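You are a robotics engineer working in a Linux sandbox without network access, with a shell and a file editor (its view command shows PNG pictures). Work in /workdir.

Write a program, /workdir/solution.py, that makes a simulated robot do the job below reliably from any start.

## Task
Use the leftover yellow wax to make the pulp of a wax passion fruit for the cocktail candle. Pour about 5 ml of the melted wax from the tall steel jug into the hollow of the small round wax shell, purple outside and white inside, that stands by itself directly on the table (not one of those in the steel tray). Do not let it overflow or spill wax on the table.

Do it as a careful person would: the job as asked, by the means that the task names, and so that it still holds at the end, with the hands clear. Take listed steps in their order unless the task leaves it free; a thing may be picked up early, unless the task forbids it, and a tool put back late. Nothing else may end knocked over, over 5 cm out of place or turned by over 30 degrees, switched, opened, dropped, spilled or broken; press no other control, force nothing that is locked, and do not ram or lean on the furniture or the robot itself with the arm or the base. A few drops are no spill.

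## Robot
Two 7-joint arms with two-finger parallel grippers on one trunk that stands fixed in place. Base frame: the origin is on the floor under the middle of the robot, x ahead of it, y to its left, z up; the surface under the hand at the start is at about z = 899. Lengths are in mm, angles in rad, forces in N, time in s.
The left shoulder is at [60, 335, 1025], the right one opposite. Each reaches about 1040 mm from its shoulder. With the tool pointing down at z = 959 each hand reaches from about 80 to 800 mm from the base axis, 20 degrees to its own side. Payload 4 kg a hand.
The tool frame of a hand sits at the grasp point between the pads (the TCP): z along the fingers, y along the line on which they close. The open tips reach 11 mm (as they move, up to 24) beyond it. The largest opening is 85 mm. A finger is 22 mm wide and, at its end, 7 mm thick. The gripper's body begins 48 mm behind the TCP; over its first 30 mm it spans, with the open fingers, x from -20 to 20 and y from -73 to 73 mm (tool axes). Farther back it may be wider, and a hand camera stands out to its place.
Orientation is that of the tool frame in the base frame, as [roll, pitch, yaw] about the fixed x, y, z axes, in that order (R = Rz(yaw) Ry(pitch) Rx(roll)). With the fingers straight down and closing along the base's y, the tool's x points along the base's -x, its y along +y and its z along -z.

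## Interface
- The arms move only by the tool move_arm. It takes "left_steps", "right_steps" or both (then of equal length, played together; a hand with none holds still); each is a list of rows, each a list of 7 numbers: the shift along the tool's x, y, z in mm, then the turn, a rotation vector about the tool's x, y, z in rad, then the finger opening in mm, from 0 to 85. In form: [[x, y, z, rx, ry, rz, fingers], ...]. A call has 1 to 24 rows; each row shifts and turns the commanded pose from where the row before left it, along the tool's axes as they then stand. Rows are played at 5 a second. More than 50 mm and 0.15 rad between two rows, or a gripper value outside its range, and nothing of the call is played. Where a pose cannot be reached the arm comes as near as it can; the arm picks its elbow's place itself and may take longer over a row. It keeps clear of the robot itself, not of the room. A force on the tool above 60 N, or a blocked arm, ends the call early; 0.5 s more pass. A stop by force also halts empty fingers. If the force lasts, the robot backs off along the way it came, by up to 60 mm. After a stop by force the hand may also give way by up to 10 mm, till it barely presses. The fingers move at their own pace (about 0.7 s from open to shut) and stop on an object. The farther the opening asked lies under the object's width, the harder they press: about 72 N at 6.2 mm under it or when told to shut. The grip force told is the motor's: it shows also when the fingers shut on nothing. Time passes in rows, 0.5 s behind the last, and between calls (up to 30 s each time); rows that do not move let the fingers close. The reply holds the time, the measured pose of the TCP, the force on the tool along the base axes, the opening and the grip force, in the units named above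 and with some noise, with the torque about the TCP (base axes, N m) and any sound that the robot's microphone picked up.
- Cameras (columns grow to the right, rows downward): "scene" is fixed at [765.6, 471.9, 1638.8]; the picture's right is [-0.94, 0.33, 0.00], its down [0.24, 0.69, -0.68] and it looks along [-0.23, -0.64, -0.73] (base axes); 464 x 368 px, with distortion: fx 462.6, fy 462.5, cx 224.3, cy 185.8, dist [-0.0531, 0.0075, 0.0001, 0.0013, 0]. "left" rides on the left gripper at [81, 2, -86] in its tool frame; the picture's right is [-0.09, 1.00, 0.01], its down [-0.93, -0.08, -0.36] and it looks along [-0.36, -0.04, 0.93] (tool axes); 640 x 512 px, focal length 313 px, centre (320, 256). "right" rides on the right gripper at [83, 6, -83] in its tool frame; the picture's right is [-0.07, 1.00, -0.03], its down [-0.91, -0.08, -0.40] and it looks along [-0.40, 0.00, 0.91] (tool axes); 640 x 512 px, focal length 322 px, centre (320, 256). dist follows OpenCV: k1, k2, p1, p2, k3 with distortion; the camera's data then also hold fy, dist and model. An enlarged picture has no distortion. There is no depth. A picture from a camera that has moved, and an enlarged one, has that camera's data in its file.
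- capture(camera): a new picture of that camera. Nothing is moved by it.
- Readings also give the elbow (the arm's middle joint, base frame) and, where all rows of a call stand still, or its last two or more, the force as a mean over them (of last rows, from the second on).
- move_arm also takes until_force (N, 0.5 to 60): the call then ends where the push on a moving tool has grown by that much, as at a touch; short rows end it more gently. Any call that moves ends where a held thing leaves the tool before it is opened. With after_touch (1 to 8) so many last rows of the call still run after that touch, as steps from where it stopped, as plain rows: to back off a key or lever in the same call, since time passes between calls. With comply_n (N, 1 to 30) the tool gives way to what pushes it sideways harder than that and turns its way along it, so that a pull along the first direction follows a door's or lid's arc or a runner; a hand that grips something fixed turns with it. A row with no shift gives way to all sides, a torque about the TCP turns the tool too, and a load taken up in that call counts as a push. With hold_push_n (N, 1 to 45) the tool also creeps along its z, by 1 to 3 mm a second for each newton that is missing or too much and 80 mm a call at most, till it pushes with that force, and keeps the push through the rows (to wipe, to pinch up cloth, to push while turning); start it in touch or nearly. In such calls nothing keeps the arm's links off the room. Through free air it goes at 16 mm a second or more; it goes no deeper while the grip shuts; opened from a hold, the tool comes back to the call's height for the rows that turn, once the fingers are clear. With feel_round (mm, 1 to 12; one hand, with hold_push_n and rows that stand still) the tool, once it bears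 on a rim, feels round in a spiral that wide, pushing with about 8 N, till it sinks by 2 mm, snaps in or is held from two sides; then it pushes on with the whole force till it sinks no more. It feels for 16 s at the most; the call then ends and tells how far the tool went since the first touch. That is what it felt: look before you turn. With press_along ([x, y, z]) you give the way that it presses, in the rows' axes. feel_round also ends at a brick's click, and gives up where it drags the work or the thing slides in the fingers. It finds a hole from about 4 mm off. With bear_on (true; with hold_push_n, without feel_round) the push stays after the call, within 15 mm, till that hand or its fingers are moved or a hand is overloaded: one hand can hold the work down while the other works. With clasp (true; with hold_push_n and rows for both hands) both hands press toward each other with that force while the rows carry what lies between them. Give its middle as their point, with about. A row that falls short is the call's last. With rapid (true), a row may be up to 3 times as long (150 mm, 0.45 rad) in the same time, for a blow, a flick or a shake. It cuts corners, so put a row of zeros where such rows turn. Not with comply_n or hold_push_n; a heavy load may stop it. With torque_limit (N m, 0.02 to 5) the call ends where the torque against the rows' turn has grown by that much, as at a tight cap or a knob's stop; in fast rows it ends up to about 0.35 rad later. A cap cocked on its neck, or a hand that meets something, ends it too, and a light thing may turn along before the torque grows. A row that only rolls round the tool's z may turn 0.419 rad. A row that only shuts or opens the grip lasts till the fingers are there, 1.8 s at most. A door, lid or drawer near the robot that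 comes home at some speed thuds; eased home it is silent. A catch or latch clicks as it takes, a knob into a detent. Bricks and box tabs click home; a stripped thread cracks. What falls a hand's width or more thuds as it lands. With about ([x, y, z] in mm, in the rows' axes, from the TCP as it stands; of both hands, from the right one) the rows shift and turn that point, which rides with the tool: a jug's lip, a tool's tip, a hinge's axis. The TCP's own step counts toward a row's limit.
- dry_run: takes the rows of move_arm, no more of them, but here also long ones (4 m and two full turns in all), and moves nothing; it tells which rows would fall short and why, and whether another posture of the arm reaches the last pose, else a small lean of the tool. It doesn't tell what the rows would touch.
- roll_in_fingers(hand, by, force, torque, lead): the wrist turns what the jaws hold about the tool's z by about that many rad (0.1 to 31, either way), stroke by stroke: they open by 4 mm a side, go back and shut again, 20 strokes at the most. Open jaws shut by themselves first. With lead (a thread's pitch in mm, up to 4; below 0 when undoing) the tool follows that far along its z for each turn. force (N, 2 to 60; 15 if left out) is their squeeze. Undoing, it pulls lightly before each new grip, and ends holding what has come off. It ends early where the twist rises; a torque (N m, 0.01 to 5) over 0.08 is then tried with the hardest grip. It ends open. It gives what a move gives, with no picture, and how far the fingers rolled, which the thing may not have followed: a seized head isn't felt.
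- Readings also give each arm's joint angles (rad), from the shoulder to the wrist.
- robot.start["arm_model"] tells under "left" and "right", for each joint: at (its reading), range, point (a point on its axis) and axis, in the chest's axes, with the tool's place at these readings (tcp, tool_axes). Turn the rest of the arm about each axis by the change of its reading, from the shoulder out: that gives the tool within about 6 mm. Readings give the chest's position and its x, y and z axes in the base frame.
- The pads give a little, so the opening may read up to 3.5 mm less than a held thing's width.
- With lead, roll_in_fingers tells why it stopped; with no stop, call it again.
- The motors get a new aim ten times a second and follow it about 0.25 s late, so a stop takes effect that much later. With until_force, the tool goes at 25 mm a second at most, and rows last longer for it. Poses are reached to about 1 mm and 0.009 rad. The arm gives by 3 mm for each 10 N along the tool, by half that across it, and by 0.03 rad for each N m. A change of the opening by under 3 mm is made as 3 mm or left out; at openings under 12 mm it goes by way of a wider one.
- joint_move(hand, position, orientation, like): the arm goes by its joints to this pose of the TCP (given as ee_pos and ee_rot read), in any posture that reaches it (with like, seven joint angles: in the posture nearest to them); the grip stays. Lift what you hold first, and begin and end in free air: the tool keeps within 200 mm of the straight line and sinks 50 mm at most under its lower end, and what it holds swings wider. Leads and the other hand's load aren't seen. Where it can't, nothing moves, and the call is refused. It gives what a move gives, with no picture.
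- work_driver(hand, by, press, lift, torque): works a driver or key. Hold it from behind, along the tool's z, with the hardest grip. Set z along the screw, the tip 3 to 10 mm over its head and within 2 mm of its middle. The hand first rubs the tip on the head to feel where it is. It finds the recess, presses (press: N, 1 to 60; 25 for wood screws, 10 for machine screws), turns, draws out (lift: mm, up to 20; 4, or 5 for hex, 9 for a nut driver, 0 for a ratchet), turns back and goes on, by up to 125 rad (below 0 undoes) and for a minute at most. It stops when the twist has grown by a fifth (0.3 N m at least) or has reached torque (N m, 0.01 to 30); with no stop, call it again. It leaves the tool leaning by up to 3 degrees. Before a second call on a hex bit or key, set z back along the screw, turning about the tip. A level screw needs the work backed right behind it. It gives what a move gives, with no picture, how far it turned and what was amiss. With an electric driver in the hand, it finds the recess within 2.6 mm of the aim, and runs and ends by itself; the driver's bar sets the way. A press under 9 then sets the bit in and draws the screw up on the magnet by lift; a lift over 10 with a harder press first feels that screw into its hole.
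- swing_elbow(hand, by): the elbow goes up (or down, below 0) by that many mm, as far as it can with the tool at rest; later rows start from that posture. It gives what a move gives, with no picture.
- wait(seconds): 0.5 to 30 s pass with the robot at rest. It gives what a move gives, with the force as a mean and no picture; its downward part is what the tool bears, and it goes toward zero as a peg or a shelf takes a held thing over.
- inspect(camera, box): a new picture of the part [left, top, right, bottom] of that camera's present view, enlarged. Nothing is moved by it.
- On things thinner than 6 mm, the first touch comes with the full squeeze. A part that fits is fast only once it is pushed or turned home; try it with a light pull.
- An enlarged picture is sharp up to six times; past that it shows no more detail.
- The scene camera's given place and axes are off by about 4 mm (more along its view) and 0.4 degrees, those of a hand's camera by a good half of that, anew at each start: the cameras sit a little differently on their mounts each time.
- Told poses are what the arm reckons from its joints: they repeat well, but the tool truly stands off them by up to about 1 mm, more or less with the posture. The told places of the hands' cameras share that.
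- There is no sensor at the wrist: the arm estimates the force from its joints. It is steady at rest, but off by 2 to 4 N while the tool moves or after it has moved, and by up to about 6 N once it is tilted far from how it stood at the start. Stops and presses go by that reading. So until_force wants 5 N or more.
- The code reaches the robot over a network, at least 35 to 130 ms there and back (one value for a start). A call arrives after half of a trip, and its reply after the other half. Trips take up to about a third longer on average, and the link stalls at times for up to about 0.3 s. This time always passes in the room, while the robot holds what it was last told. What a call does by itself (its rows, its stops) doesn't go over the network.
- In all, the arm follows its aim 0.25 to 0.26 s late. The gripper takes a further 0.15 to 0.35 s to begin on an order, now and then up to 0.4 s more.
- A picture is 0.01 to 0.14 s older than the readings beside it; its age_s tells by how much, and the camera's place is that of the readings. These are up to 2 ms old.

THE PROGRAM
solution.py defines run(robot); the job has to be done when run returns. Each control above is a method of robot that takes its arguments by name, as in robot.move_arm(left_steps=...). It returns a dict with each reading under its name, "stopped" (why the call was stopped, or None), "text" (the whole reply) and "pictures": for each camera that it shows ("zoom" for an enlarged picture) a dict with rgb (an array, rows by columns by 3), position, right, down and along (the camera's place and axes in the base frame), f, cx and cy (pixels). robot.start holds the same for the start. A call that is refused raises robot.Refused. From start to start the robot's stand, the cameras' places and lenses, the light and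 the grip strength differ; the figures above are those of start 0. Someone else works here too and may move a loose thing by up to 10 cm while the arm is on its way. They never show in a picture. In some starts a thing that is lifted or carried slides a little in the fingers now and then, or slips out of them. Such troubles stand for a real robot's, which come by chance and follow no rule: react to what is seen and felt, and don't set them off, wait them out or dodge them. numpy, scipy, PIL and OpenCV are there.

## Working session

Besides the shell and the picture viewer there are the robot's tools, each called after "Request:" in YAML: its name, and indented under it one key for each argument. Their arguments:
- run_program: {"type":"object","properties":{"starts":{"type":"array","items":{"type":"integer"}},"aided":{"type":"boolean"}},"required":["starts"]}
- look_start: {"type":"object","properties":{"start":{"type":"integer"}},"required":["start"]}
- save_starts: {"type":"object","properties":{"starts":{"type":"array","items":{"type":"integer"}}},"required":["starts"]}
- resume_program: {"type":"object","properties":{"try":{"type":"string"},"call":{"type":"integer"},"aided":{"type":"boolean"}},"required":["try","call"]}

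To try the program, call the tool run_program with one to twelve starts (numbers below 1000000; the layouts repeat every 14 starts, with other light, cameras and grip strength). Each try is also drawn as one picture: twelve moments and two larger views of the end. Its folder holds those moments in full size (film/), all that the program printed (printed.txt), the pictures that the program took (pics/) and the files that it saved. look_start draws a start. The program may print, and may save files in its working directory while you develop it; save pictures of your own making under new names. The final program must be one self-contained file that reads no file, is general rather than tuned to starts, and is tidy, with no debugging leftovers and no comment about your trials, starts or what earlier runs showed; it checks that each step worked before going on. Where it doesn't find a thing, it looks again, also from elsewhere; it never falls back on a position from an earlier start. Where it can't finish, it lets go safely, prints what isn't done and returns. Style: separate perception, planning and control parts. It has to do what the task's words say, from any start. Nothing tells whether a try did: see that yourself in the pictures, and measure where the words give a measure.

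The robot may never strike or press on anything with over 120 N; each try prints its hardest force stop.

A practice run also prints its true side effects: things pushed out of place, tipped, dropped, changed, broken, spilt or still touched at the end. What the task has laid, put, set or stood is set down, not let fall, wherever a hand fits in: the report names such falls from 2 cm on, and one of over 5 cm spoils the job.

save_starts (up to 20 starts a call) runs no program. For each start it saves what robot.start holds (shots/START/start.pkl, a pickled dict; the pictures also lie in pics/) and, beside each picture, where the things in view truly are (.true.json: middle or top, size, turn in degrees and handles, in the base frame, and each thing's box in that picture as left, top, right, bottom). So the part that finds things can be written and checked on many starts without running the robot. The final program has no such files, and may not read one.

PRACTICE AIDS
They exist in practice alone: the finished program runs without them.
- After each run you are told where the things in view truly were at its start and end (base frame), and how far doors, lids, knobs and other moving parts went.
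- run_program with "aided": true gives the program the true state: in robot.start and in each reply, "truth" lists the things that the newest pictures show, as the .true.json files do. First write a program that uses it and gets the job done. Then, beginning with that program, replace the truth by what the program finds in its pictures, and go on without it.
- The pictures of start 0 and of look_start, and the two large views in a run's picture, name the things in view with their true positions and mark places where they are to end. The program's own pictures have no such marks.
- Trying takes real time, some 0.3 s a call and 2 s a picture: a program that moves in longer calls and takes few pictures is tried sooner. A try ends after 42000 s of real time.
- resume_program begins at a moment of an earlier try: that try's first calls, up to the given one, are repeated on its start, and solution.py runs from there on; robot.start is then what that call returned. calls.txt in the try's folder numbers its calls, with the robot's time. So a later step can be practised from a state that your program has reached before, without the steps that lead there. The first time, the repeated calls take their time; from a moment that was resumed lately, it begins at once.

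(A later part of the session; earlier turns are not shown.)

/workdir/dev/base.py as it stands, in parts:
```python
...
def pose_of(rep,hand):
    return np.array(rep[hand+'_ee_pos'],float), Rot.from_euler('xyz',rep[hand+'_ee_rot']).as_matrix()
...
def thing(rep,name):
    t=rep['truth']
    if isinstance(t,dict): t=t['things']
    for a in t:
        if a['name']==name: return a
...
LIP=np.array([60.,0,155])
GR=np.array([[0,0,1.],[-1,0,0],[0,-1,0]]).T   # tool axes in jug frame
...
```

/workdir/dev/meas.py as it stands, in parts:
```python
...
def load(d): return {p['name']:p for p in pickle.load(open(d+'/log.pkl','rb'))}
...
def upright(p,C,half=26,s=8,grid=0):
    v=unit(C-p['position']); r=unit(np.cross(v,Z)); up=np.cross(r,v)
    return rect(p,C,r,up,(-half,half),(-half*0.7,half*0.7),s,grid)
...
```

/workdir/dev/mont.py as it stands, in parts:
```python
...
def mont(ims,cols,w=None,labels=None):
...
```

```bash
cd /workdir; cat dev/gauge2.py; cat dev/ex8.py; cat dev/meas.py dev/show.py dev/mont.py
```

```text
HOLLOW_DEPTH=np.array([-2,0,2,5,8.1,10.5,12.3,13.3,13.7]); HOLLOW_RADIUS=np.array([14.8,14.3,13.8,13.2,12.3,10.3,7,3.7,0])
def hollow_volume(depth):
    d=np.linspace(depth,HOLLOW_DEPTH[-1],60)
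    return float(np.trapezoid(np.pi*np.interp(d,HOLLOW_DEPTH,HOLLOW_RADIUS)**2,d))/1000
class Gauge2:
    def __init__(s,p,C):
        v=C-p['position']; s.el=np.arctan2(-v[2],np.hypot(*v[:2])); s.a=unit([v[0],v[1],0]); s.r=np.cross(s.a,Z)
        g=np.arange(-30,30,0.25); X,Y=np.meshgrid(g,g)
        blue=np.log(cv2.GaussianBlur(p['rgb'].min(-1).astype(np.float32),(0,0),1.5)+4)
        I=sample(blue,project(p,C+X[...,None]*s.r+Y[...,None]*s.a)); k=np.arange(-19,19.01,0.25); r=np.hypot(*np.meshgrid(k,k))
        a=((r>15)&(r<18)).astype(np.float32); b=((r>10.5)&(r<13.5)).astype(np.float32)
        sc=cv2.filter2D(I,-1,a/a.sum()-b/b.sum()); j=np.argmax(sc*(np.hypot(X,Y)<14))
        s.C=C+X.flat[j]*s.r+Y.flat[j]*s.a
        ang=np.radians(np.arange(-180,180,3)); dirs=np.cos(ang)[:,None]*s.a+np.sin(ang)[:,None]*s.r
        rr=np.arange(11,17.6,0.1)
        prof=sample(blue,project(p,s.C+dirs[:,None]*rr[None,:,None]))
        gr=ndi.gaussian_filter(prof,(1.5,5),order=(0,1),mode=('wrap','nearest'))
        s.edge=ndi.gaussian_filter1d(ndi.median_filter(rr[gr.argmax(1)],7,mode='wrap'),1.5,mode='wrap')
        s.outline=s.C+dirs*s.edge[:,None]
        far=np.abs(ang)<np.radians(46)
        s.d=np.arange(-0.5,12.5,0.1); rho=np.interp(s.d,HOLLOW_DEPTH,HOLLOW_RADIUS)
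        rad=rho[:,None]+(s.edge[far]-14.3)[None]*np.clip(1-s.d/10,0,1)[:,None]
        off=dirs[far][None]*rad[...,None]
        s.uv=project(p,s.C+off-s.d[:,None,None]*Z)
        flat=off-(s.d/np.tan(s.el))[:,None,None]*s.a
        az=np.arctan2(flat@s.r,flat@s.a)
        s.ok=(flat@s.a>0)|(np.linalg.norm(flat,axis=-1)<np.interp(az,ang,s.edge)-1.0)
        s.ref(p)
    def ref(s,p):
        s.base=sample(warm(p['rgb']),s.uv); s.lum=sample(lum(p['rgb']),s.uv)
        s.white=np.median(s.base[s.ok&(s.d>4)[:,None]])
        bad=ndi.binary_dilation(s.base>s.white+0.15,np.ones((15,3)))
        bad=np.maximum.accumulate(bad[::-1]&s.ok[::-1])[::-1]
        s.vis=s.ok&~bad
    def profile(s,p):
        w=np.where(s.vis,sample(warm(p['rgb']),s.uv)-s.base,np.nan)
        l=np.where(s.vis,sample(lum(p['rgb']),s.uv)-s.lum,np.nan)
        use=s.vis.sum(1)>=5
        return s.d[use],np.nanmedian(w[use],1),np.nanmedian(l[use],1)
    def read(s,p):
        d,w,l=s.profile(p)
        wet=ndi.minimum_filter1d(w,7,origin=-3,mode="nearest")>0.075
        if not wet.any(): return 13.7,0.
        k=d[wet.argmax()]
        return round(float(k),1),round(hollow_volume(k),2)
def run(robot):
    S=robot.start; F=open('res.txt','w')
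    def pr_(*a): print(*a,file=F,flush=True)
    R=Arm(robot,'right'); L=Arm(robot,'left')
    mR=cam_mount(S,'right')
    def truth(rep):
        jug=thing(rep,'steel pouring jug'); sh=thing(rep,'wax fruit shell')
        H=np.array(jug['handles'][0]); yaw=np.radians(jug['yaw']); C=np.array(sh['centre']); C[2]=sh['foot_top_z'][1]; T=jug['foot_top_z'][0]
        Rj=jugR(yaw,0); return Rj,H-Rj@[-94.3,0,100],yaw,C,T
    def look(arm,name,X=None,rad=0):
        p=keep(name,robot.capture(camera=arm.hand))
        if rad: zoom(robot,arm.hand,p,X,rad,name+'_z')
        return p
    def st(n,r=None):
        r=r or L.last; j=thing(r,'steel pouring jug'); p,Q=pose_of(r,'left')
        return '%s t%.1f w%.1f jug%s yaw%s tilt%s inhand c%s h%s shell%s'%(n,r['clock'],r['left_gripper_width'],j['centre'],j['yaw'],j['tilt'],(Q.T@(j['centre']-p)).round(),(Q.T@(j['handles'][0]-p)).round(),thing(r,'wax fruit shell')['centre'])
    try:
        G=np.array([-95,4,108]); psi=D(50)
        Rj,O,yaw,C,T=truth(S); pr_(st('start'))
        R.go([450,-250,1200]); pr_(st('r1',R.last))
        R.jmove(*view_pose(mR,[720,-50,950],D(20),D(58),450)); pr_(st('wide',R.last)); look(R,'wide')
        Rj,O,yaw,C,T=truth(R.last); M=O+155*Z
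        R.go(*watch_pose(mR,M,D(22),D(88),230,D(35),roll=0)); pr_(st('top',R.last)); look(R,'jtop',M,125)
        Rj,O,yaw,C,T=truth(R.last); P=O+Rj@G; Q=Rj@GR
        L.jmove(P-Q[:,2]*170+60*Z,Q,like=[0.2,0.9,-0.4,1.9,0.3,-1.1,0.2]); pr_(st('l1'))
        Rj,O,yaw,C,T=truth(L.last)
        R.go(*watch_pose(mR,C,psi+D(55),D(32),380,D(50))); pr_(st('watch',R.last))
        L.grip=26
        for k in range(2):
            Rj,O,yaw,C,T=truth(R.last if k==0 else L.last); P=O+Rj@G; Q=Rj@GR
            L.go(P-Q[:,2]*70); pr_(st('l2'))
        L.go(P,step=12); pr_(st('at'))
        L.grip=0
        L.go(P); pr_(st('shut')); look(L,'shut')
        L.go(P+15*Z,step=4); pr_(st('lift'))
        C=truth(L.last)[3]
        pr=look(R,'rempty',C,30); g=Gauge2(LOG[-1],C)
        lip0=O+Rj@LIP+15*Z
        def at(lip,y,t):
            Rj=jugR(y,t); return lip+Rj@(G-LIP),Rj@GR
        u=jugR(psi,0)[:,0]
        lip1=C-BACK*u+HIGH*Z
        def tilt(t):
            lip=lip1.copy(); lip[2]=max(lip1[2],T+8+155*np.cos(D(t))-8.5*np.sin(D(t)))
            return at(lip,psi,D(t))
        path=[]
        for k in range(1,41):
            a=min(1,k/30); lip=lip0+(lip1-lip0)*a; b=D(70)*k/40
            lip[2]=max(lip1[2],T+15+155*np.cos(b)-8.5*np.sin(b))
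            path.append(at(lip,yaw+(psi-yaw)*a,b))
        L.follow(path[:20]); pr_(st('half')); L.follow(path[20:]); pr_(st('tilt')); look(L,'tilt')
        t=79.2
        L.follow([tilt(a) for a in np.linspace(70,t-1.5,24)])
        g.ref(zoom(robot,'right',pr,C,30,'ref')); V=0
        for n in range(40):
            L.follow([tilt(t-0.75)]+[tilt(t)]*6+[tilt(t-1.5)]*4)
            d,v=g.read(zoom(robot,'right',pr,C,30,'p%02d'%n)); dose=v-V; V=v
            pr_(st('P %.2f %.2f %.2f'%(t,v,dose)))
            if v>4.35: break
            t+=0.25 if v==0 else 0.15 if dose<0.1 else 0.08 if dose<0.25 else 0.03 if dose<0.55 else -0.05 if dose<0.9 else -0.15
        L.follow(L.line(*path[-1],turn=0.03)); look(L,'after')
        L.follow(path[::-1][1:]+[(P+15*Z,Q)]); pr_(st('up')); look(L,'upright')
        zoom(robot,'right',pr,C,30,'end')
        L.go(P-0.5*Z,step=2.5); pr_(st('down')); L.grip=20; L.go(P); pr_(st('open')); L.go(P-Q[:,2]*100,step=15); pr_(st('off'))
    finally:
        dump()
import sys; sys.path.insert(0,'/workdir/dev')
from base import *
from mont import mont
def load(d): return {p['name']:p for p in pickle.load(open(d+'/log.pkl','rb'))}
def rect(p,O,u,v,ur,vr,s,grid=10):
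    a=np.arange(ur[0],ur[1],1/s); b=np.arange(vr[1],vr[0],-1/s)
    A,B=np.meshgrid(a,b)
    uv=project(p,np.array(O)+A[...,None]*u+B[...,None]*v).astype(np.float32)-0.5
    im=cv2.remap(p['rgb'][:,:,::-1].copy(),uv[...,0],uv[...,1],cv2.INTER_CUBIC)
    if grid:
        ov=im.copy()
        for x in np.arange(np.ceil(ur[0]/grid)*grid,ur[1],grid):
            c=int((x-ur[0])*s); cv2.line(ov,(c,0),(c,im.shape[0]),(255,255,0),1); cv2.putText(im,'%g'%x,(c+1,10),0,0.35,(0,0,255),1); cv2.putText(ov,'%g'%x,(c+1,10),0,0.35,(0,0,255),1)
        for y in np.arange(np.ceil(vr[0]/grid)*grid,vr[1],grid):
            r=int((vr[1]-y)*s); cv2.line(ov,(0,r),(im.shape[1],r),(255,255,0),1); cv2.putText(im,'%g'%y,(0,r-1),0,0.35,(0,0,255),1); cv2.putText(ov,'%g'%y,(0,r-1),0,0.35,(0,0,255),1)
        im=cv2.addWeighted(im,0.75,ov,0.25,0)
    return im
if __name__=='__main__':
    L=load('runs/003_start0'); y=np.radians(52); u=np.array([np.cos(y),np.sin(y),0]); v=np.array([-u[1],u[0],0]); Z=np.array([0,0,1.])
    O=np.array([689,-47,899.])+u*15
    a=rect(L['jside15_z'],O,u,Z,(-100,75),(-10,165),5)
    b=rect(L['jtop_z'],O+155*Z,u,v,(-100,75),(-87,88),5)
    cv2.imwrite('view/a.png',mont([a,b],2))
def upright(p,C,half=26,s=8,grid=0):
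    v=unit(C-p['position']); r=unit(np.cross(v,Z)); up=np.cross(r,v)
    return rect(p,C,r,up,(-half,half),(-half*0.7,half*0.7),s,grid)
def chroma(bgr,sig=1.5):
    f=cv2.GaussianBlur(bgr.astype(np.float32),(0,0),sig)+4
    return np.log((f[...,1]+f[...,2])/2/f[...,0])
def heat(a,lo,hi):
    return cv2.applyColorMap(np.clip((a-lo)/(hi-lo)*255,0,255).astype(np.uint8),cv2.COLORMAP_TURBO)
import sys,pickle,cv2,re
sys.path.insert(0,'/workdir/dev')
from mont import mont
L=pickle.load(open(sys.argv[1]+'/log.pkl','rb'))
L=[p for p in L if re.search(sys.argv[2],p['name'])]
cv2.imwrite('/workdir/view/a.png',mont([p['rgb'][:,:,::-1].copy() for p in L],int(sys.argv[3]),int(sys.argv[4]),[p['name'] for p in L]))
import sys,cv2,numpy as np,os
def mont(ims,cols,w=None,labels=None):
    if w: ims=[cv2.resize(i,(w,int(i.shape[0]*w/i.shape[1])),interpolation=cv2.INTER_AREA if w<i.shape[1] else cv2.INTER_CUBIC) for i in ims]
    H=max(i.shape[0] for i in ims); W=max(i.shape[1] for i in ims)
    rows=(len(ims)+cols-1)//cols
    out=np.zeros((rows*H,cols*W,3),np.uint8)
    for k,i in enumerate(ims):
        out[k//cols*H:k//cols*H+i.shape[0],k%cols*W:k%cols*W+i.shape[1]]=i
        if labels: cv2.putText(out,labels[k],(k%cols*W+3,k//cols*H+14),0,0.45,(0,0,255),1)
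    return out
if __name__=='__main__':
    out,cols,w=sys.argv[1],int(sys.argv[2]),int(sys.argv[3]); fs=sys.argv[4:]
    cv2.imwrite(out,mont([cv2.imread(f) for f in fs],cols,w,[os.path.basename(f)[:-4] for f in fs]))
```

```bash
cd /workdir; for s in 19 20 21 22 23 25 26 27 29; do echo "== $s"; grep '^P' runs/010_start$s/res.txt | awk '{printf "%s:%s ",$2,$3}'; echo; done; cut -c1-170 runs/010_start20/res.txt | grep -v '^P'; grep '^P' runs/010_start20/res.txt | sed -n '1p;10p;20p;40p' | cut -c1-170
```

```text
== 19
79.20:0.00 79.45:0.00 79.70:0.00 79.95:0.00 80.20:0.15 80.28:0.23 80.43:0.23 80.58:0.23 80.73:0.10 80.88:0.00 81.13:0.00 81.38:0.23 81.46:0.49 81.49:0.74 81.52:1.01 81.55:1.88 81.50:1.88 81.65:1.93 81.80:1.98 81.95:2.28 81.98:2.44 82.06:2.49 82.21:2.44 82.36:2.49 82.51:2.44 82.66:2.44 82.81:2.81 82.84:2.97 82.92:2.91 83.07:3.02 83.15:3.02 83.30:3.02 83.45:3.35 83.48:3.02 83.63:3.80 83.58:4.03 83.66:4.38 
== 20
79.20:0.00 79.45:0.00 79.70:0.00 79.95:0.00 80.20:0.00 80.45:0.00 80.70:0.00 80.95:0.00 81.20:0.00 81.45:0.00 81.70:0.00 81.95:0.00 82.20:0.17 82.28:0.25 82.43:0.66 82.46:1.68 82.31:1.88 82.39:1.88 82.54:1.93 82.69:2.75 82.64:2.86 82.72:3.13 82.75:3.46 82.78:3.46 82.93:3.46 83.08:3.46 83.23:3.46 83.38:3.46 83.53:3.46 83.68:3.46 83.83:3.46 83.98:3.46 84.13:3.46 84.28:3.46 84.43:3.46 84.58:3.46 84.73:3.46 84.88:3.46 85.03:3.46 85.18:3.46 
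== 21
79.20:0.00 79.45:0.00 79.70:0.00 79.95:0.43 79.98:0.53 80.06:0.89 80.09:0.97 80.24:1.35 80.27:1.49 80.35:1.49 80.50:1.49 80.65:1.49 80.80:1.64 80.88:1.68 81.03:1.98 81.06:1.98 81.21:1.98 81.36:2.81 81.31:3.74 81.16:4.20 81.19:4.26 81.34:4.15 81.49:4.79 
== 22
79.20:0.00 79.45:0.00 79.70:0.00 79.95:0.00 80.20:0.00 80.45:0.00 80.70:6.36 
== 23
79.20:0.00 79.45:0.00 79.70:0.00 79.95:0.00 80.20:0.00 80.45:0.11 80.53:0.13 80.68:0.00 80.93:0.00 81.18:0.00 81.43:0.63 81.38:0.93 81.41:1.40 81.44:1.64 81.52:2.03 81.55:2.18 81.63:2.65 81.66:3.13 81.69:3.30 81.77:3.57 81.80:3.80 81.88:3.92 81.96:4.32 81.99:4.50 
== 25
79.20:0.00 79.45:0.00 79.70:0.00 79.95:0.00 80.20:0.00 80.45:0.66 80.40:0.56 80.55:1.17 80.50:1.88 80.45:2.44 80.40:2.59 80.48:2.65 80.63:3.41 80.58:3.63 80.66:4.26 80.61:4.38 
== 26
79.20:0.00 79.45:0.00 79.70:0.00 79.95:0.00 80.20:0.00 80.45:0.00 80.70:0.00 80.95:0.00 81.20:0.15 81.28:0.00 81.53:0.00 81.78:0.00 82.03:0.21 82.11:0.66 82.14:0.66 82.29:1.83 82.14:1.83 82.29:2.70 82.24:2.91 82.32:3.69 82.27:3.86 82.35:4.26 82.38:4.15 82.53:4.91 
== 27
79.20:0.00 79.45:0.00 79.70:0.00 79.95:0.00 80.20:0.00 80.45:0.00 80.70:0.00 80.95:0.00 81.20:0.00 81.45:0.00 81.70:0.00 81.95:0.00 82.20:0.25 82.23:0.70 82.26:0.74 82.41:0.77 82.56:0.89 82.64:1.01 82.72:1.73 82.67:1.88 82.75:2.28 82.78:2.49 82.86:2.75 82.89:3.13 82.92:3.30 83.00:3.63 83.03:3.97 83.06:4.20 83.14:4.26 83.29:4.97 
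== 29
79.20:0.00 79.45:0.00 79.70:0.00 79.95:0.00 80.20:0.00 80.45:0.00 80.70:0.00 80.95:0.00 81.20:0.00 81.45:0.00 81.70:0.00 81.95:0.00 82.20:0.27 82.23:0.59 82.26:1.05 82.29:1.88 82.24:1.93 82.39:2.23 82.42:2.59 82.45:3.19 82.40:3.57 82.43:3.74 82.51:4.20 82.54:4.26 82.69:4.44 
start t0.0 w85.1 jug[725.0, -168.0, 968.0] yaw38.0 tilt0 inhand c[-363. -270.  224.] h[-306. -313.  202.] shell[818.0, -89.0, 901.0]
r1 t2.1 w85.1 jug[725.0, -168.0, 968.0] yaw38.0 tilt0 inhand c[-363. -270.  224.] h[-306. -313.  202.] shell[818.0, -89.0, 901.0]
wide t10.4 w85.1 jug[725.0, -168.0, 968.0] yaw38.0 tilt0 inhand c[-363. -270.  224.] h[-306. -313.  202.] shell[818.0, -89.0, 901.0]
top t12.3 w85.1 jug[725.0, -168.0, 968.0] yaw38.0 tilt0 inhand c[-363. -270.  225.] h[-306. -313.  203.] shell[818.0, -89.0, 901.0]
l1 t21.6 w85.1 jug[725.0, -168.0, 968.0] yaw38.0 tilt0 inhand c[-90. -73. 175.] h[-68.  -1. 174.] shell[818.0, -89.0, 901.0]
watch t24.6 w85.1 jug[725.0, -168.0, 968.0] yaw38.0 tilt0 inhand c[-90. -73. 175.] h[-68.  -1. 174.] shell[818.0, -89.0, 901.0]
l2 t26.3 w26.0 jug[725.0, -168.0, 968.0] yaw38.0 tilt0 inhand c[-30. -72.  75.] h[-8. -1. 74.] shell[818.0, -89.0, 901.0]
l2 t27.1 w26.0 jug[725.0, -168.0, 968.0] yaw38.0 tilt0 inhand c[-30. -72.  75.] h[-8. -1. 74.] shell[818.0, -89.0, 901.0]
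at t28.8 w26.0 jug[725.0, -168.0, 968.0] yaw38.0 tilt0 inhand c[-30. -73.   5.] h[-8. -1.  4.] shell[818.0, -89.0, 901.0]
shut t30.0 w2.8 jug[725.0, -168.0, 968.0] yaw38.0 tilt0 inhand c[-31. -72.   5.] h[-9. -0.  5.] shell[818.0, -89.0, 901.0]
lift t31.8 w3.2 jug[725.0, -168.0, 982.0] yaw38.0 tilt1 inhand c[-31. -72.   5.] h[-8. -1.  5.] shell[818.0, -89.0, 901.0]
half t36.5 w2.8 jug[727.0, -182.0, 1012.0] yaw46.0 tilt35 inhand c[-31. -72.   4.] h[-7. -1.  4.] shell[818.0, -89.0, 901.0]
tilt t41.0 w2.8 jug[750.0, -171.0, 1001.0] yaw50.0 tilt70 inhand c[-30. -73.   5.] h[-8. -1.  4.] shell[818.0, -89.0, 901.0]
up t171.6 w3.2 jug[724.0, -167.0, 980.0] yaw38.0 tilt1 inhand c[-31. -72.   4.] h[-8. -1.  5.] shell[818.0, -89.0, 901.0]
down t173.7 w2.8 jug[724.0, -167.0, 968.0] yaw38.0 tilt0 inhand c[-31. -72.   4.] h[-9. -1.  5.] shell[818.0, -89.0, 901.0]
open t175.3 w20.0 jug[724.0, -167.0, 968.0] yaw38.0 tilt0 inhand c[-29. -72.   4.] h[-6. -1.  5.] shell[818.0, -89.0, 901.0]
off t177.2 w20.0 jug[724.0, -167.0, 968.0] yaw38.0 tilt0 inhand c[-29. -72. 104.] h[ -7.  -1. 105.] shell[818.0, -89.0, 901.0]
P 79.20 0.00 0.00 t49.3 w2.8 jug[754.0, -166.0, 989.0] yaw49.0 tilt77 inhand c[-31. -72.   5.] h[-8. -0.  4.] shell[818.0, -89.0, 901.0]
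P 81.45 0.00 0.00 t74.9 w3.2 jug[756.0, -163.0, 992.0] yaw50.0 tilt79 inhand c[-30. -73.   5.] h[-8. -1.  5.] shell[818.0, -89.0, 901.0]
P 82.69 2.75 0.82 t103.3 w3.2 jug[757.0, -162.0, 994.0] yaw48.0 tilt81 inhand c[-29. -73.   5.] h[-7. -0.  5.] shell[818.0, -89.0, 901.0]
P 85.18 3.46 0.00 t160.0 w3.2 jug[759.0, -160.0, 998.0] yaw51.0 tilt83 inhand c[-30. -72.   5.] h[-8. -0.  5.] shell[818.0, -89.0, 901.0]
```

```bash
cd /workdir; python3 dev/show.py runs/010_start20 'rempty|ref|p00|p04|p06|p08|p10|p12|p16|p39|end' 4 380; ls runs/010_start20
```

```text
calls.txt
film
film.png
log.pkl
pics
printed.txt
res.txt
solution.py
```

View /workdir/view/a.png

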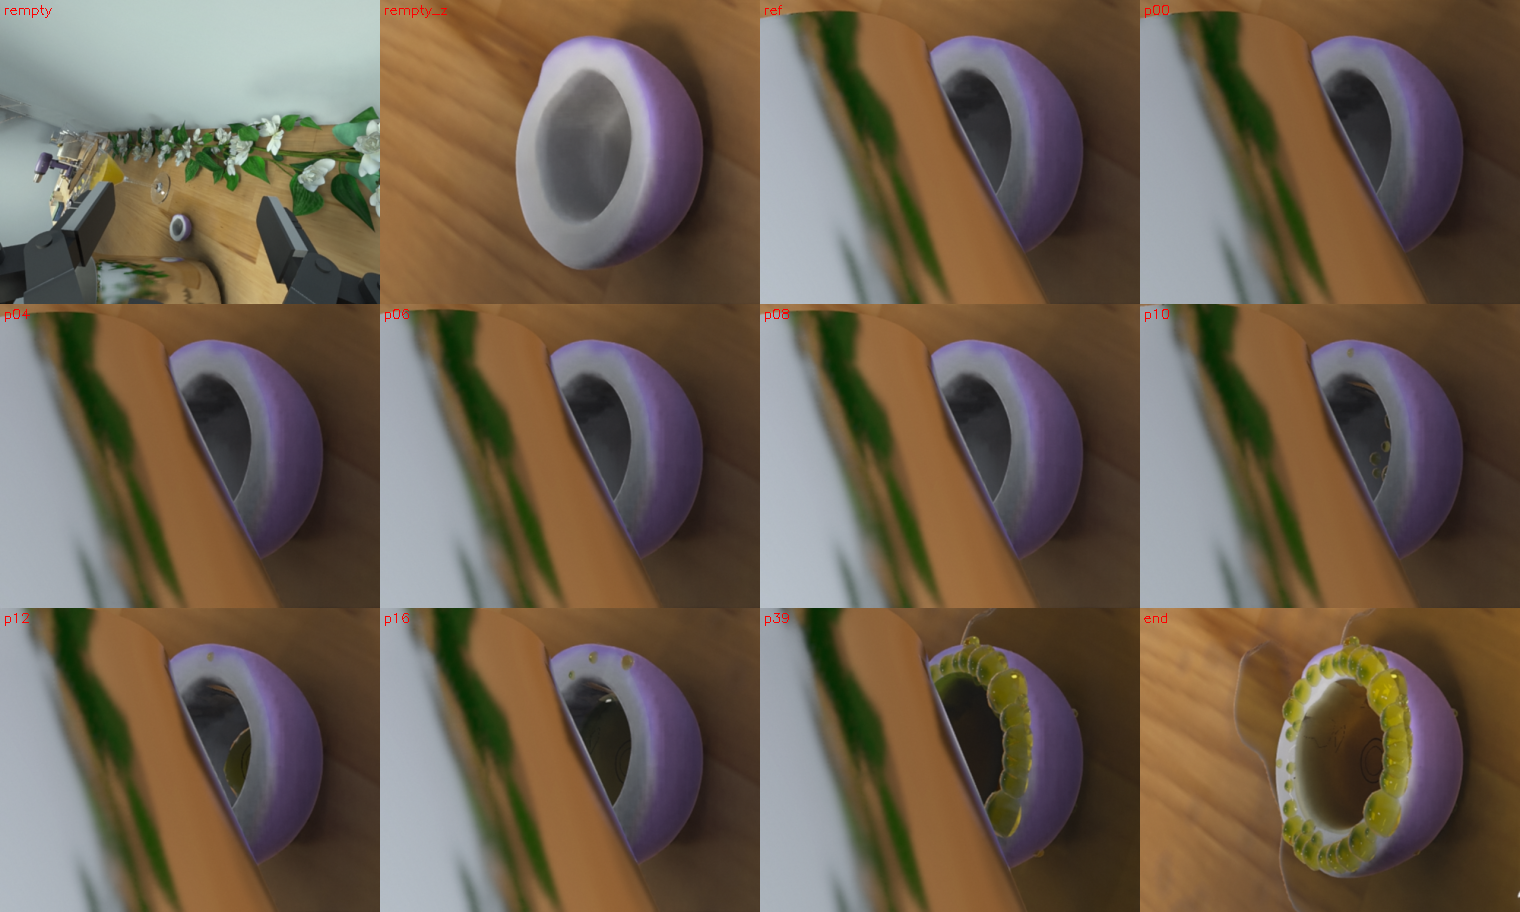

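```bash
cd /workdir; cat > dev/t1.py <<'E'
import sys; sys.path.insert(0,'/workdir/dev')
from meas import *
ims=[];lab=[]
for s in [19,21,22,23,25,26,27,29]:
    L=load('runs/010_start%d'%s); last=sorted(k for k in L if k[0]=='p' and k[1].isdigit())[-1]
    sh=thing(L['ref'],'wax fruit shell'); C=np.array(sh['centre']); C[2]=sh['foot_top_z'][1]
    v=C-L['ref']['position']; print(s,sh,np.degrees(np.arctan2(v[1],v[0])).round(),np.degrees(np.arctan2(-v[2],np.hypot(*v[:2]))).round(),np.linalg.norm(v).round())
    for k in ['ref',last,'end']:
        ims.append(upright(L[k],C,26,5)); lab.append('%d %s'%(s,k))
cv2.imwrite('view/a.png',mont(ims,6,None,lab))
E
python3 dev/t1.py
```

```text
19 {'name': 'wax fruit shell', 'centre': [833.0, 37.0, 906.0], 'size': [43.0, 43.0, 21.0], 'yaw': -75.0, 'tilt': 0, 'foot_top_z': [896.0, 917.0]} 105.0 32.0 380.0
21 {'name': 'wax fruit shell', 'centre': [769.0, -6.0, 908.0], 'size': [43.0, 43.0, 21.0], 'yaw': -95.0, 'tilt': 0, 'foot_top_z': [898.0, 919.0]} 105.0 32.0 380.0
22 {'name': 'wax fruit shell', 'centre': [783.0, 78.0, 917.0], 'size': [43.0, 43.0, 21.0], 'yaw': -106.0, 'tilt': 0, 'foot_top_z': [906.0, 927.0]} 105.0 32.0 379.0
23 {'name': 'wax fruit shell', 'centre': [778.0, 11.0, 909.0], 'size': [43.0, 43.0, 21.0], 'yaw': -108.0, 'tilt': 0, 'foot_top_z': [899.0, 920.0]} 105.0 32.0 379.0
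25 {'name': 'wax fruit shell', 'centre': [754.0, 78.0, 914.0], 'size': [43.0, 43.0, 21.0], 'yaw': -111.0, 'tilt': 0, 'foot_top_z': [903.0, 925.0]} 105.0 32.0 380.0
26 {'name': 'wax fruit shell', 'centre': [768.0, 12.0, 915.0], 'size': [43.0, 43.0, 21.0], 'yaw': -98.0, 'tilt': 0, 'foot_top_z': [904.0, 925.0]} 105.0 32.0 379.0
27 {'name': 'wax fruit shell', 'centre': [754.0, 32.0, 901.0], 'size': [43.0, 43.0, 21.0], 'yaw': -77.0, 'tilt': 0, 'foot_top_z': [890.0, 912.0]} 105.0 32.0 379.0
29 {'name': 'wax fruit shell', 'centre': [846.0, 33.0, 914.0], 'size': [43.0, 43.0, 21.0], 'yaw': -111.0, 'tilt': 0, 'foot_top_z': [904.0, 925.0]} 105.0 32.0 379.0
```

View /workdir/view/a.png

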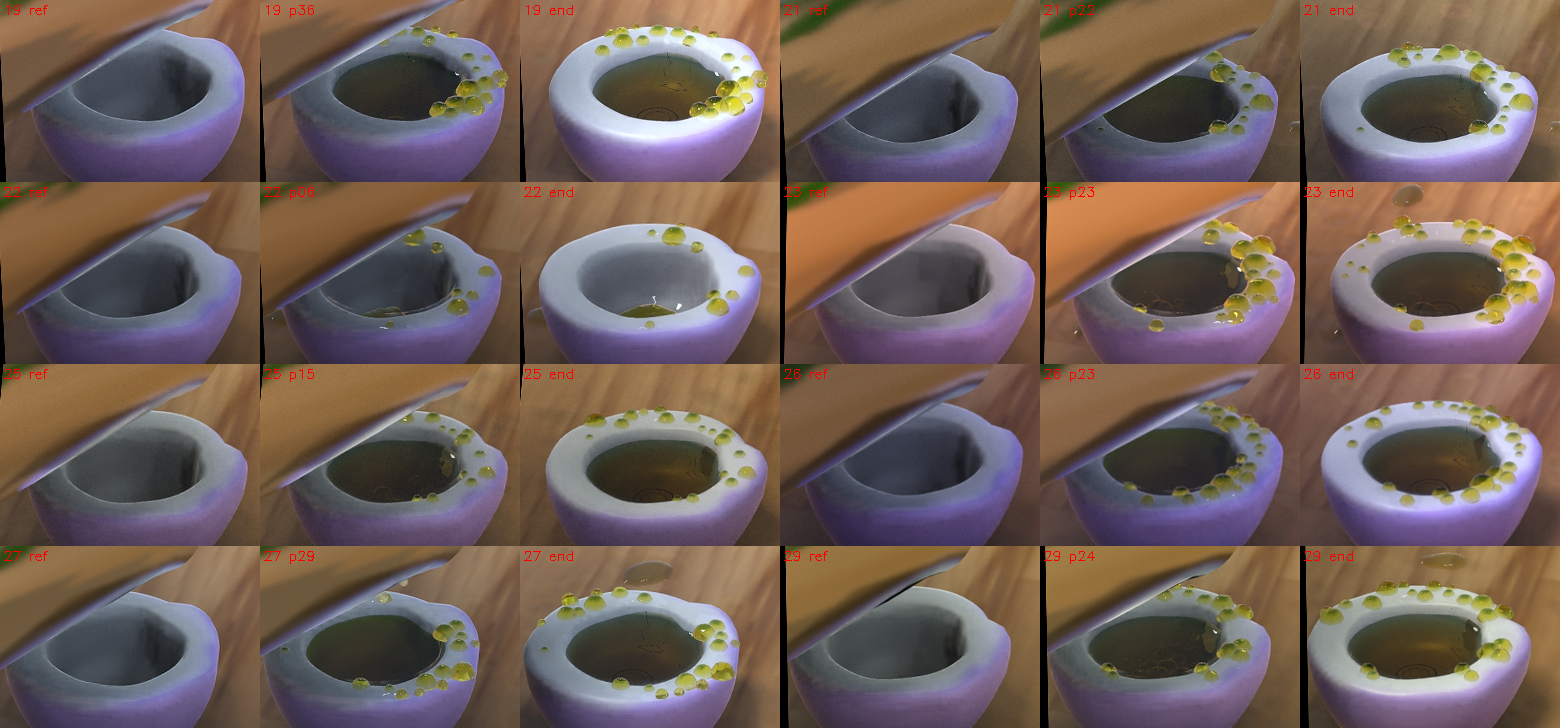

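```bash
cd /workdir; cat > dev/t1.py <<'E'
import sys; sys.path.insert(0,'/workdir/dev')
from meas import *
for s in [19,20,21,23,25,27]:
    L=load('runs/010_start%d'%s); P=[l.split() for l in open('runs/010_start%d/res.txt'%s) if l[0]=='P']
    sh=thing(L['ref'],'wax fruit shell'); C=np.array(sh['centre']); C[2]=sh['foot_top_z'][1]
    out=[]
    for n,l in enumerate(P):
        p,Q=pose_of(L['p%02d'%n]['read'],'left'); Rj=Q@GR.T; t=np.degrees(np.arccos(Rj[2,2]))
        lip=p+Rj@(LIP-[-95,4,108])-C
        out.append('%.2f'%(t-(float(l[1])-1.5)))
        if n in(0,len(P)-1): out.append(str(lip.round(1)))
    print(s,' '.join(out))
    print(np.round(L['ref']['read']['left_joint angles'],2))
E
python3 dev/t1.py; sed -n '30,40p' runs/010_start19/calls.txt | cut -c1-300
```

```text
30 62.0 s move_arm
31 62.1 s inspect
32 64.9 s move_arm
33 65.0 s inspect
34 67.9 s move_arm
35 68.0 s inspect
36 70.8 s move_arm
37 70.9 s inspect
38 73.8 s move_arm
39 73.9 s inspect
40 76.7 s move_armTraceback (most recent call last):
  File "/workdir/dev/t1.py", line 8, in <module>
    p,Q=pose_of(L['p%02d'%n]['read'],'left'); Rj=Q@GR.T; t=np.degrees(np.arccos(Rj[2,2]))
        ~~~~~~~^^^^^^^^^^^^^^^^^^^^^^^^^^^^^
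  File "/workdir/dev/base.py", line 8, in pose_of
    return np.array(rep[hand+'_ee_pos'],float), Rot.from_euler('xyz',rep[hand+'_ee_rot']).as_matrix()
                    ~~~^^^^^^^^^^^^^^^^
KeyError: 'left_ee_pos'
```

```bash
cd /workdir; for s in 19 20 21 22 23 25 26 27 29; do echo "== $s"; grep -E '^(shut|lift|half|tilt|up|down|open|off)' runs/010_start$s/res.txt | sed -E 's/.*inhand (c\[[^]]*\] h\[[^]]*\]).*/\1/' | tr -d '.' | tr -s ' ' | tr '\n' ' '; echo; done; cat runs/010_start24/res.txt | cut -c1-200; cat runs/010_start24/printed.txt | tail -5 | cut -c1-600
cat > dev/t1.py <<'E'
import sys; sys.path.insert(0,'/workdir/dev')
from meas import *
ims=[];lab=[]
for s in [19,20,24,25]:
    L=load('runs/010_start%d'%s)
    for k in ['wide','jtop','shut']:
        if k in L: ims.append(L[k]['rgb'][:,:,::-1].copy()); lab.append('%d %s'%(s,k))
        else: ims.append(L['jtop_z']['rgb'][:,:,::-1].copy()); lab.append('z')
cv2.imwrite('view/a.png',mont(ims,3,520,lab))
print(L['jtop_z']['rgb'].shape,L['ref']['rgb'].shape,L['ref']['f'],L['ref'].keys())
E
python3 dev/t1.py
```

```text
== 19
c[-31 -72 4] h[-8 -0 3] c[-32 -72 3] h[-9 -0 4] c[-32 -72 4] h[-9 -1 3] c[-32 -73 3] h[-9 -1 3] c[-34 -72 -3] h[-11 0 -4] c[-34 -72 -4] h[-12 -0 -4] c[-30 -72 -2] h[-7 -0 -2] c[-30 -72 99] h[-7 0 98] 
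== 20
c[-31 -72 5] h[-9 -0 5] c[-31 -72 5] h[-8 -1 5] c[-31 -72 4] h[-7 -1 4] c[-30 -73 5] h[-8 -1 4] c[-31 -72 4] h[-8 -1 5] c[-31 -72 4] h[-9 -1 5] c[-29 -72 4] h[-6 -1 5] c[-29 -72 104] h[ -7 -1 105] 
== 21
c[-31 -74 4] h[-8 -2 3] c[-31 -74 3] h[-8 -2 4] c[-29 -75 4] h[-7 -3 5] c[-29 -73 4] h[-6 -2 4] c[-33 -74 3] h[-11 -2 3] c[-32 -74 3] h[-11 -2 4] c[-30 -74 4] h[-7 -3 3] c[-30 -73 104] h[ -7 -2 104] 
== 22
c[-30 -72 3] h[-8 -0 4] c[-30 -72 3] h[-7 -0 3] c[-31 -73 3] h[-8 0 3] c[-31 -72 3] h[-8 -1 4] c[-31 -72 3] h[-8 -0 3] c[-30 -73 4] h[-8 -0 3] c[-29 -72 4] h[-7 -1 3] c[-30 -72 105] h[ -8 -0 105] 
== 23
c[-31 -73 4] h[-8 -1 4] c[-31 -73 3] h[-8 -1 3] c[-30 -73 4] h[-8 -1 3] c[-29 -72 4] h[-8 -0 4] c[-31 -73 4] h[-9 -1 3] c[-31 -73 4] h[-9 -1 4] c[-31 -73 4] h[-8 -1 4] c[-31 -73 103] h[ -8 -1 104] 
== 25
c[-30 -72 3] h[-8 -0 3] c[-31 -72 3] h[-7 -0 3] c[-31 -72 3] h[-8 0 3] c[-31 -72 3] h[-8 -1 3] c[-31 -72 4] h[-8 -1 4] c[-31 -72 3] h[-8 -0 3] c[-29 -72 3] h[-7 -0 3] c[-29 -71 103] h[ -7 0 103] 
== 26
c[-30 -72 4] h[-8 -1 4] c[-31 -73 3] h[-8 -1 4] c[-31 -73 4] h[-8 -1 3] c[-30 -73 3] h[-8 -0 4] c[-31 -73 4] h[-9 -1 3] c[-31 -73 3] h[-9 -0 4] c[-30 -73 3] h[-7 -1 4] c[-30 -72 104] h[ -7 -1 104] 
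== 27
c[-30 -72 5] h[-8 -0 3] c[-30 -72 4] h[-8 -0 4] c[-30 -71 4] h[-8 0 4] c[-31 -72 4] h[-9 0 4] c[-31 -73 3] h[-9 -1 4] c[-31 -72 4] h[-9 -0 4] c[-30 -73 5] h[-8 -1 4] c[-30 -72 105] h[ -8 -1 104] 
== 29
c[-31 -72 3] h[-8 -0 3] c[-31 -72 3] h[-8 -0 3] c[-31 -72 3] h[-8 -0 3] c[-30 -72 3] h[-8 -0 3] c[-31 -72 3] h[-8 0 3] c[-31 -72 3] h[-8 0 3] c[-29 -72 3] h[-6 -1 4] c[-31 -71 103] h[ -8 0 104] 
start t0.0 w85.1 jug[656.0, -61.0, 969.0] yaw47.0 tilt0 inhand c[-296. -171.  209.] h[-246. -223.  186.] shell[787.0, 25.0, 902.0]
r1 t1.4 w85.1 jug[656.0, -61.0, 969.0] yaw47.0 tilt0 inhand c[-296. -171.  209.] h[-246. -223.  186.] shell[787.0, 25.0, 902.0]
wide t8.4 w85.1 jug[656.0, -61.0, 969.0] yaw47.0 tilt0 inhand c[-296. -171.  209.] h[-246. -223.  186.] shell[787.0, 25.0, 902.0]
top t10.1 w85.1 jug[656.0, -61.0, 969.0] yaw47.0 tilt0 inhand c[-296. -171.  209.] h[-246. -223.  186.] shell[787.0, 25.0, 902.0]
           ~~~~~~~~~~~~^^
Refused: it found no way there; nothing moved
(512, 640, 3) (512, 640, 3) 2983.9 dict_keys(['position', 'right', 'down', 'along', 'f', 'cx', 'cy', 'age_s', 'rgb', 'name', 'cam', 'truth', 'read'])
```

View /workdir/view/a.png

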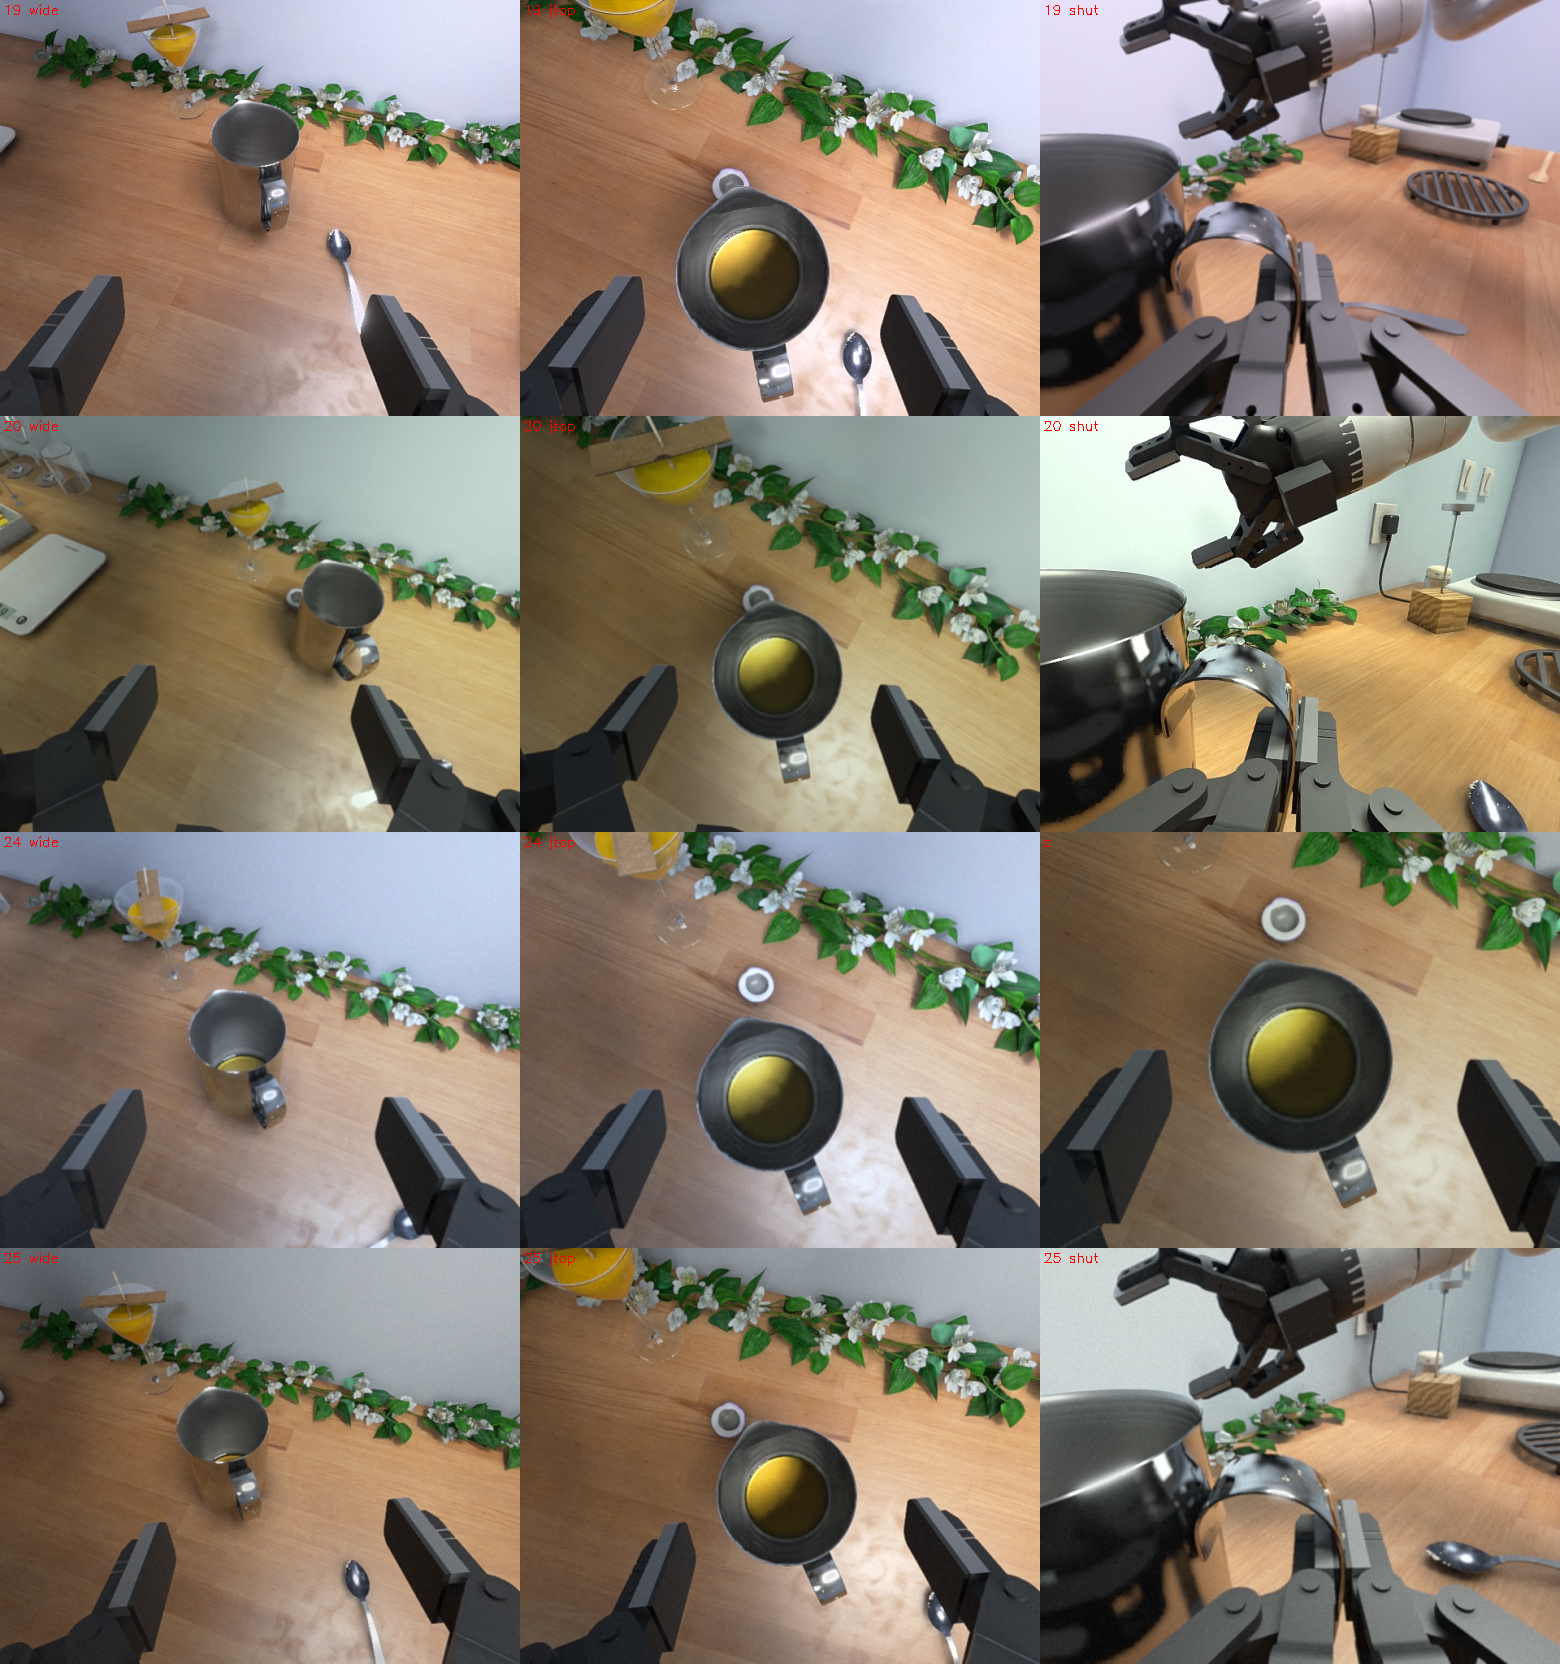

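```bash
cd /workdir; for s in 19 21 23; do echo "== $s"; grep -E '^P' runs/010_start$s/res.txt | sed -E 's/.* (t[0-9.]+) w.*(yaw[0-9]+).0 (tilt[0-9]+) inhand (c\[[^]]*\]) (h\[[^]]*\]).*/\5/' | tr -d '.' | tr -s ' ' | tr '\n' ' '; echo; done; python3 - <<'E'
import sys; sys.path.insert(0,'/workdir/dev')
from meas import *
ims=[];lab=[]
for s in [19,21]:
    L=load('runs/010_start%d'%s)
    for k in ['shut','tilt','after','upright']:
        ims.append(L[k]['rgb'][:,:,::-1].copy()); lab.append('%d %s'%(s,k))
cv2.imwrite('view/a.png',mont(ims,4,480,lab))
E
```

```text
== 19
h[-9 -1 3] h[-9 -0 3] h[-9 -1 3] h[-10 -1 3] h[-9 -1 3] h[-9 -1 3] h[-9 -0 3] h[-8 -0 3] h[-9 -0 3] h[-9 -1 3] h[-8 -0 3] h[-9 -1 3] h[-9 -1 3] h[-8 -1 3] h[-8 -0 2] h[-8 -1 3] h[-8 -1 3] h[-9 -1 3] h[-9 -0 3] h[-9 -1 3] h[-9 -0 3] h[-8 -1 3] h[-10 -1 3] h[-10 -1 3] h[-11 -1 3] h[-11 -1 3] h[-10 -1 3] h[-10 -1 3] h[-10 -1 3] h[-10 -1 3] h[-10 -1 2] h[-10 -1 3] h[-11 -1 3] h[-10 -0 4] h[-11 -1 3] h[-11 -1 3] h[-11 -1 3] 
== 21
h[-6 -2 4] h[-5 -1 4] h[-6 -2 4] h[-5 -2 4] h[-6 -2 4] h[-6 -2 5] h[-6 -2 4] h[-8 -2 5] h[-9 -1 4] h[-9 -2 4] h[-8 -2 4] h[-8 -2 5] h[-8 -1 5] h[-8 -1 4] h[-8 -2 4] h[-8 -2 4] h[-8 -2 4] h[-8 -2 4] h[-9 -2 4] h[-8 -2 4] h[-8 -2 4] h[-9 -2 5] h[-9 -2 4] 
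== 23
h[-7 -0 4] h[-8 0 4] h[-8 -0 3] h[-7 -1 4] h[-8 -1 4] h[-8 -1 4] h[-8 -1 4] h[-8 -1 5] h[-8 -0 4] h[-8 -0 4] h[-8 -0 3] h[-8 0 3] h[-8 -1 3] h[-7 -0 4] h[-8 -0 3] h[-7 0 4] h[-8 0 4] h[-7 0 4] h[-8 -0 4] h[-8 0 4] h[-8 0 4] h[-8 -0 4] h[-8 0 4] h[-8 -0 4] 
```

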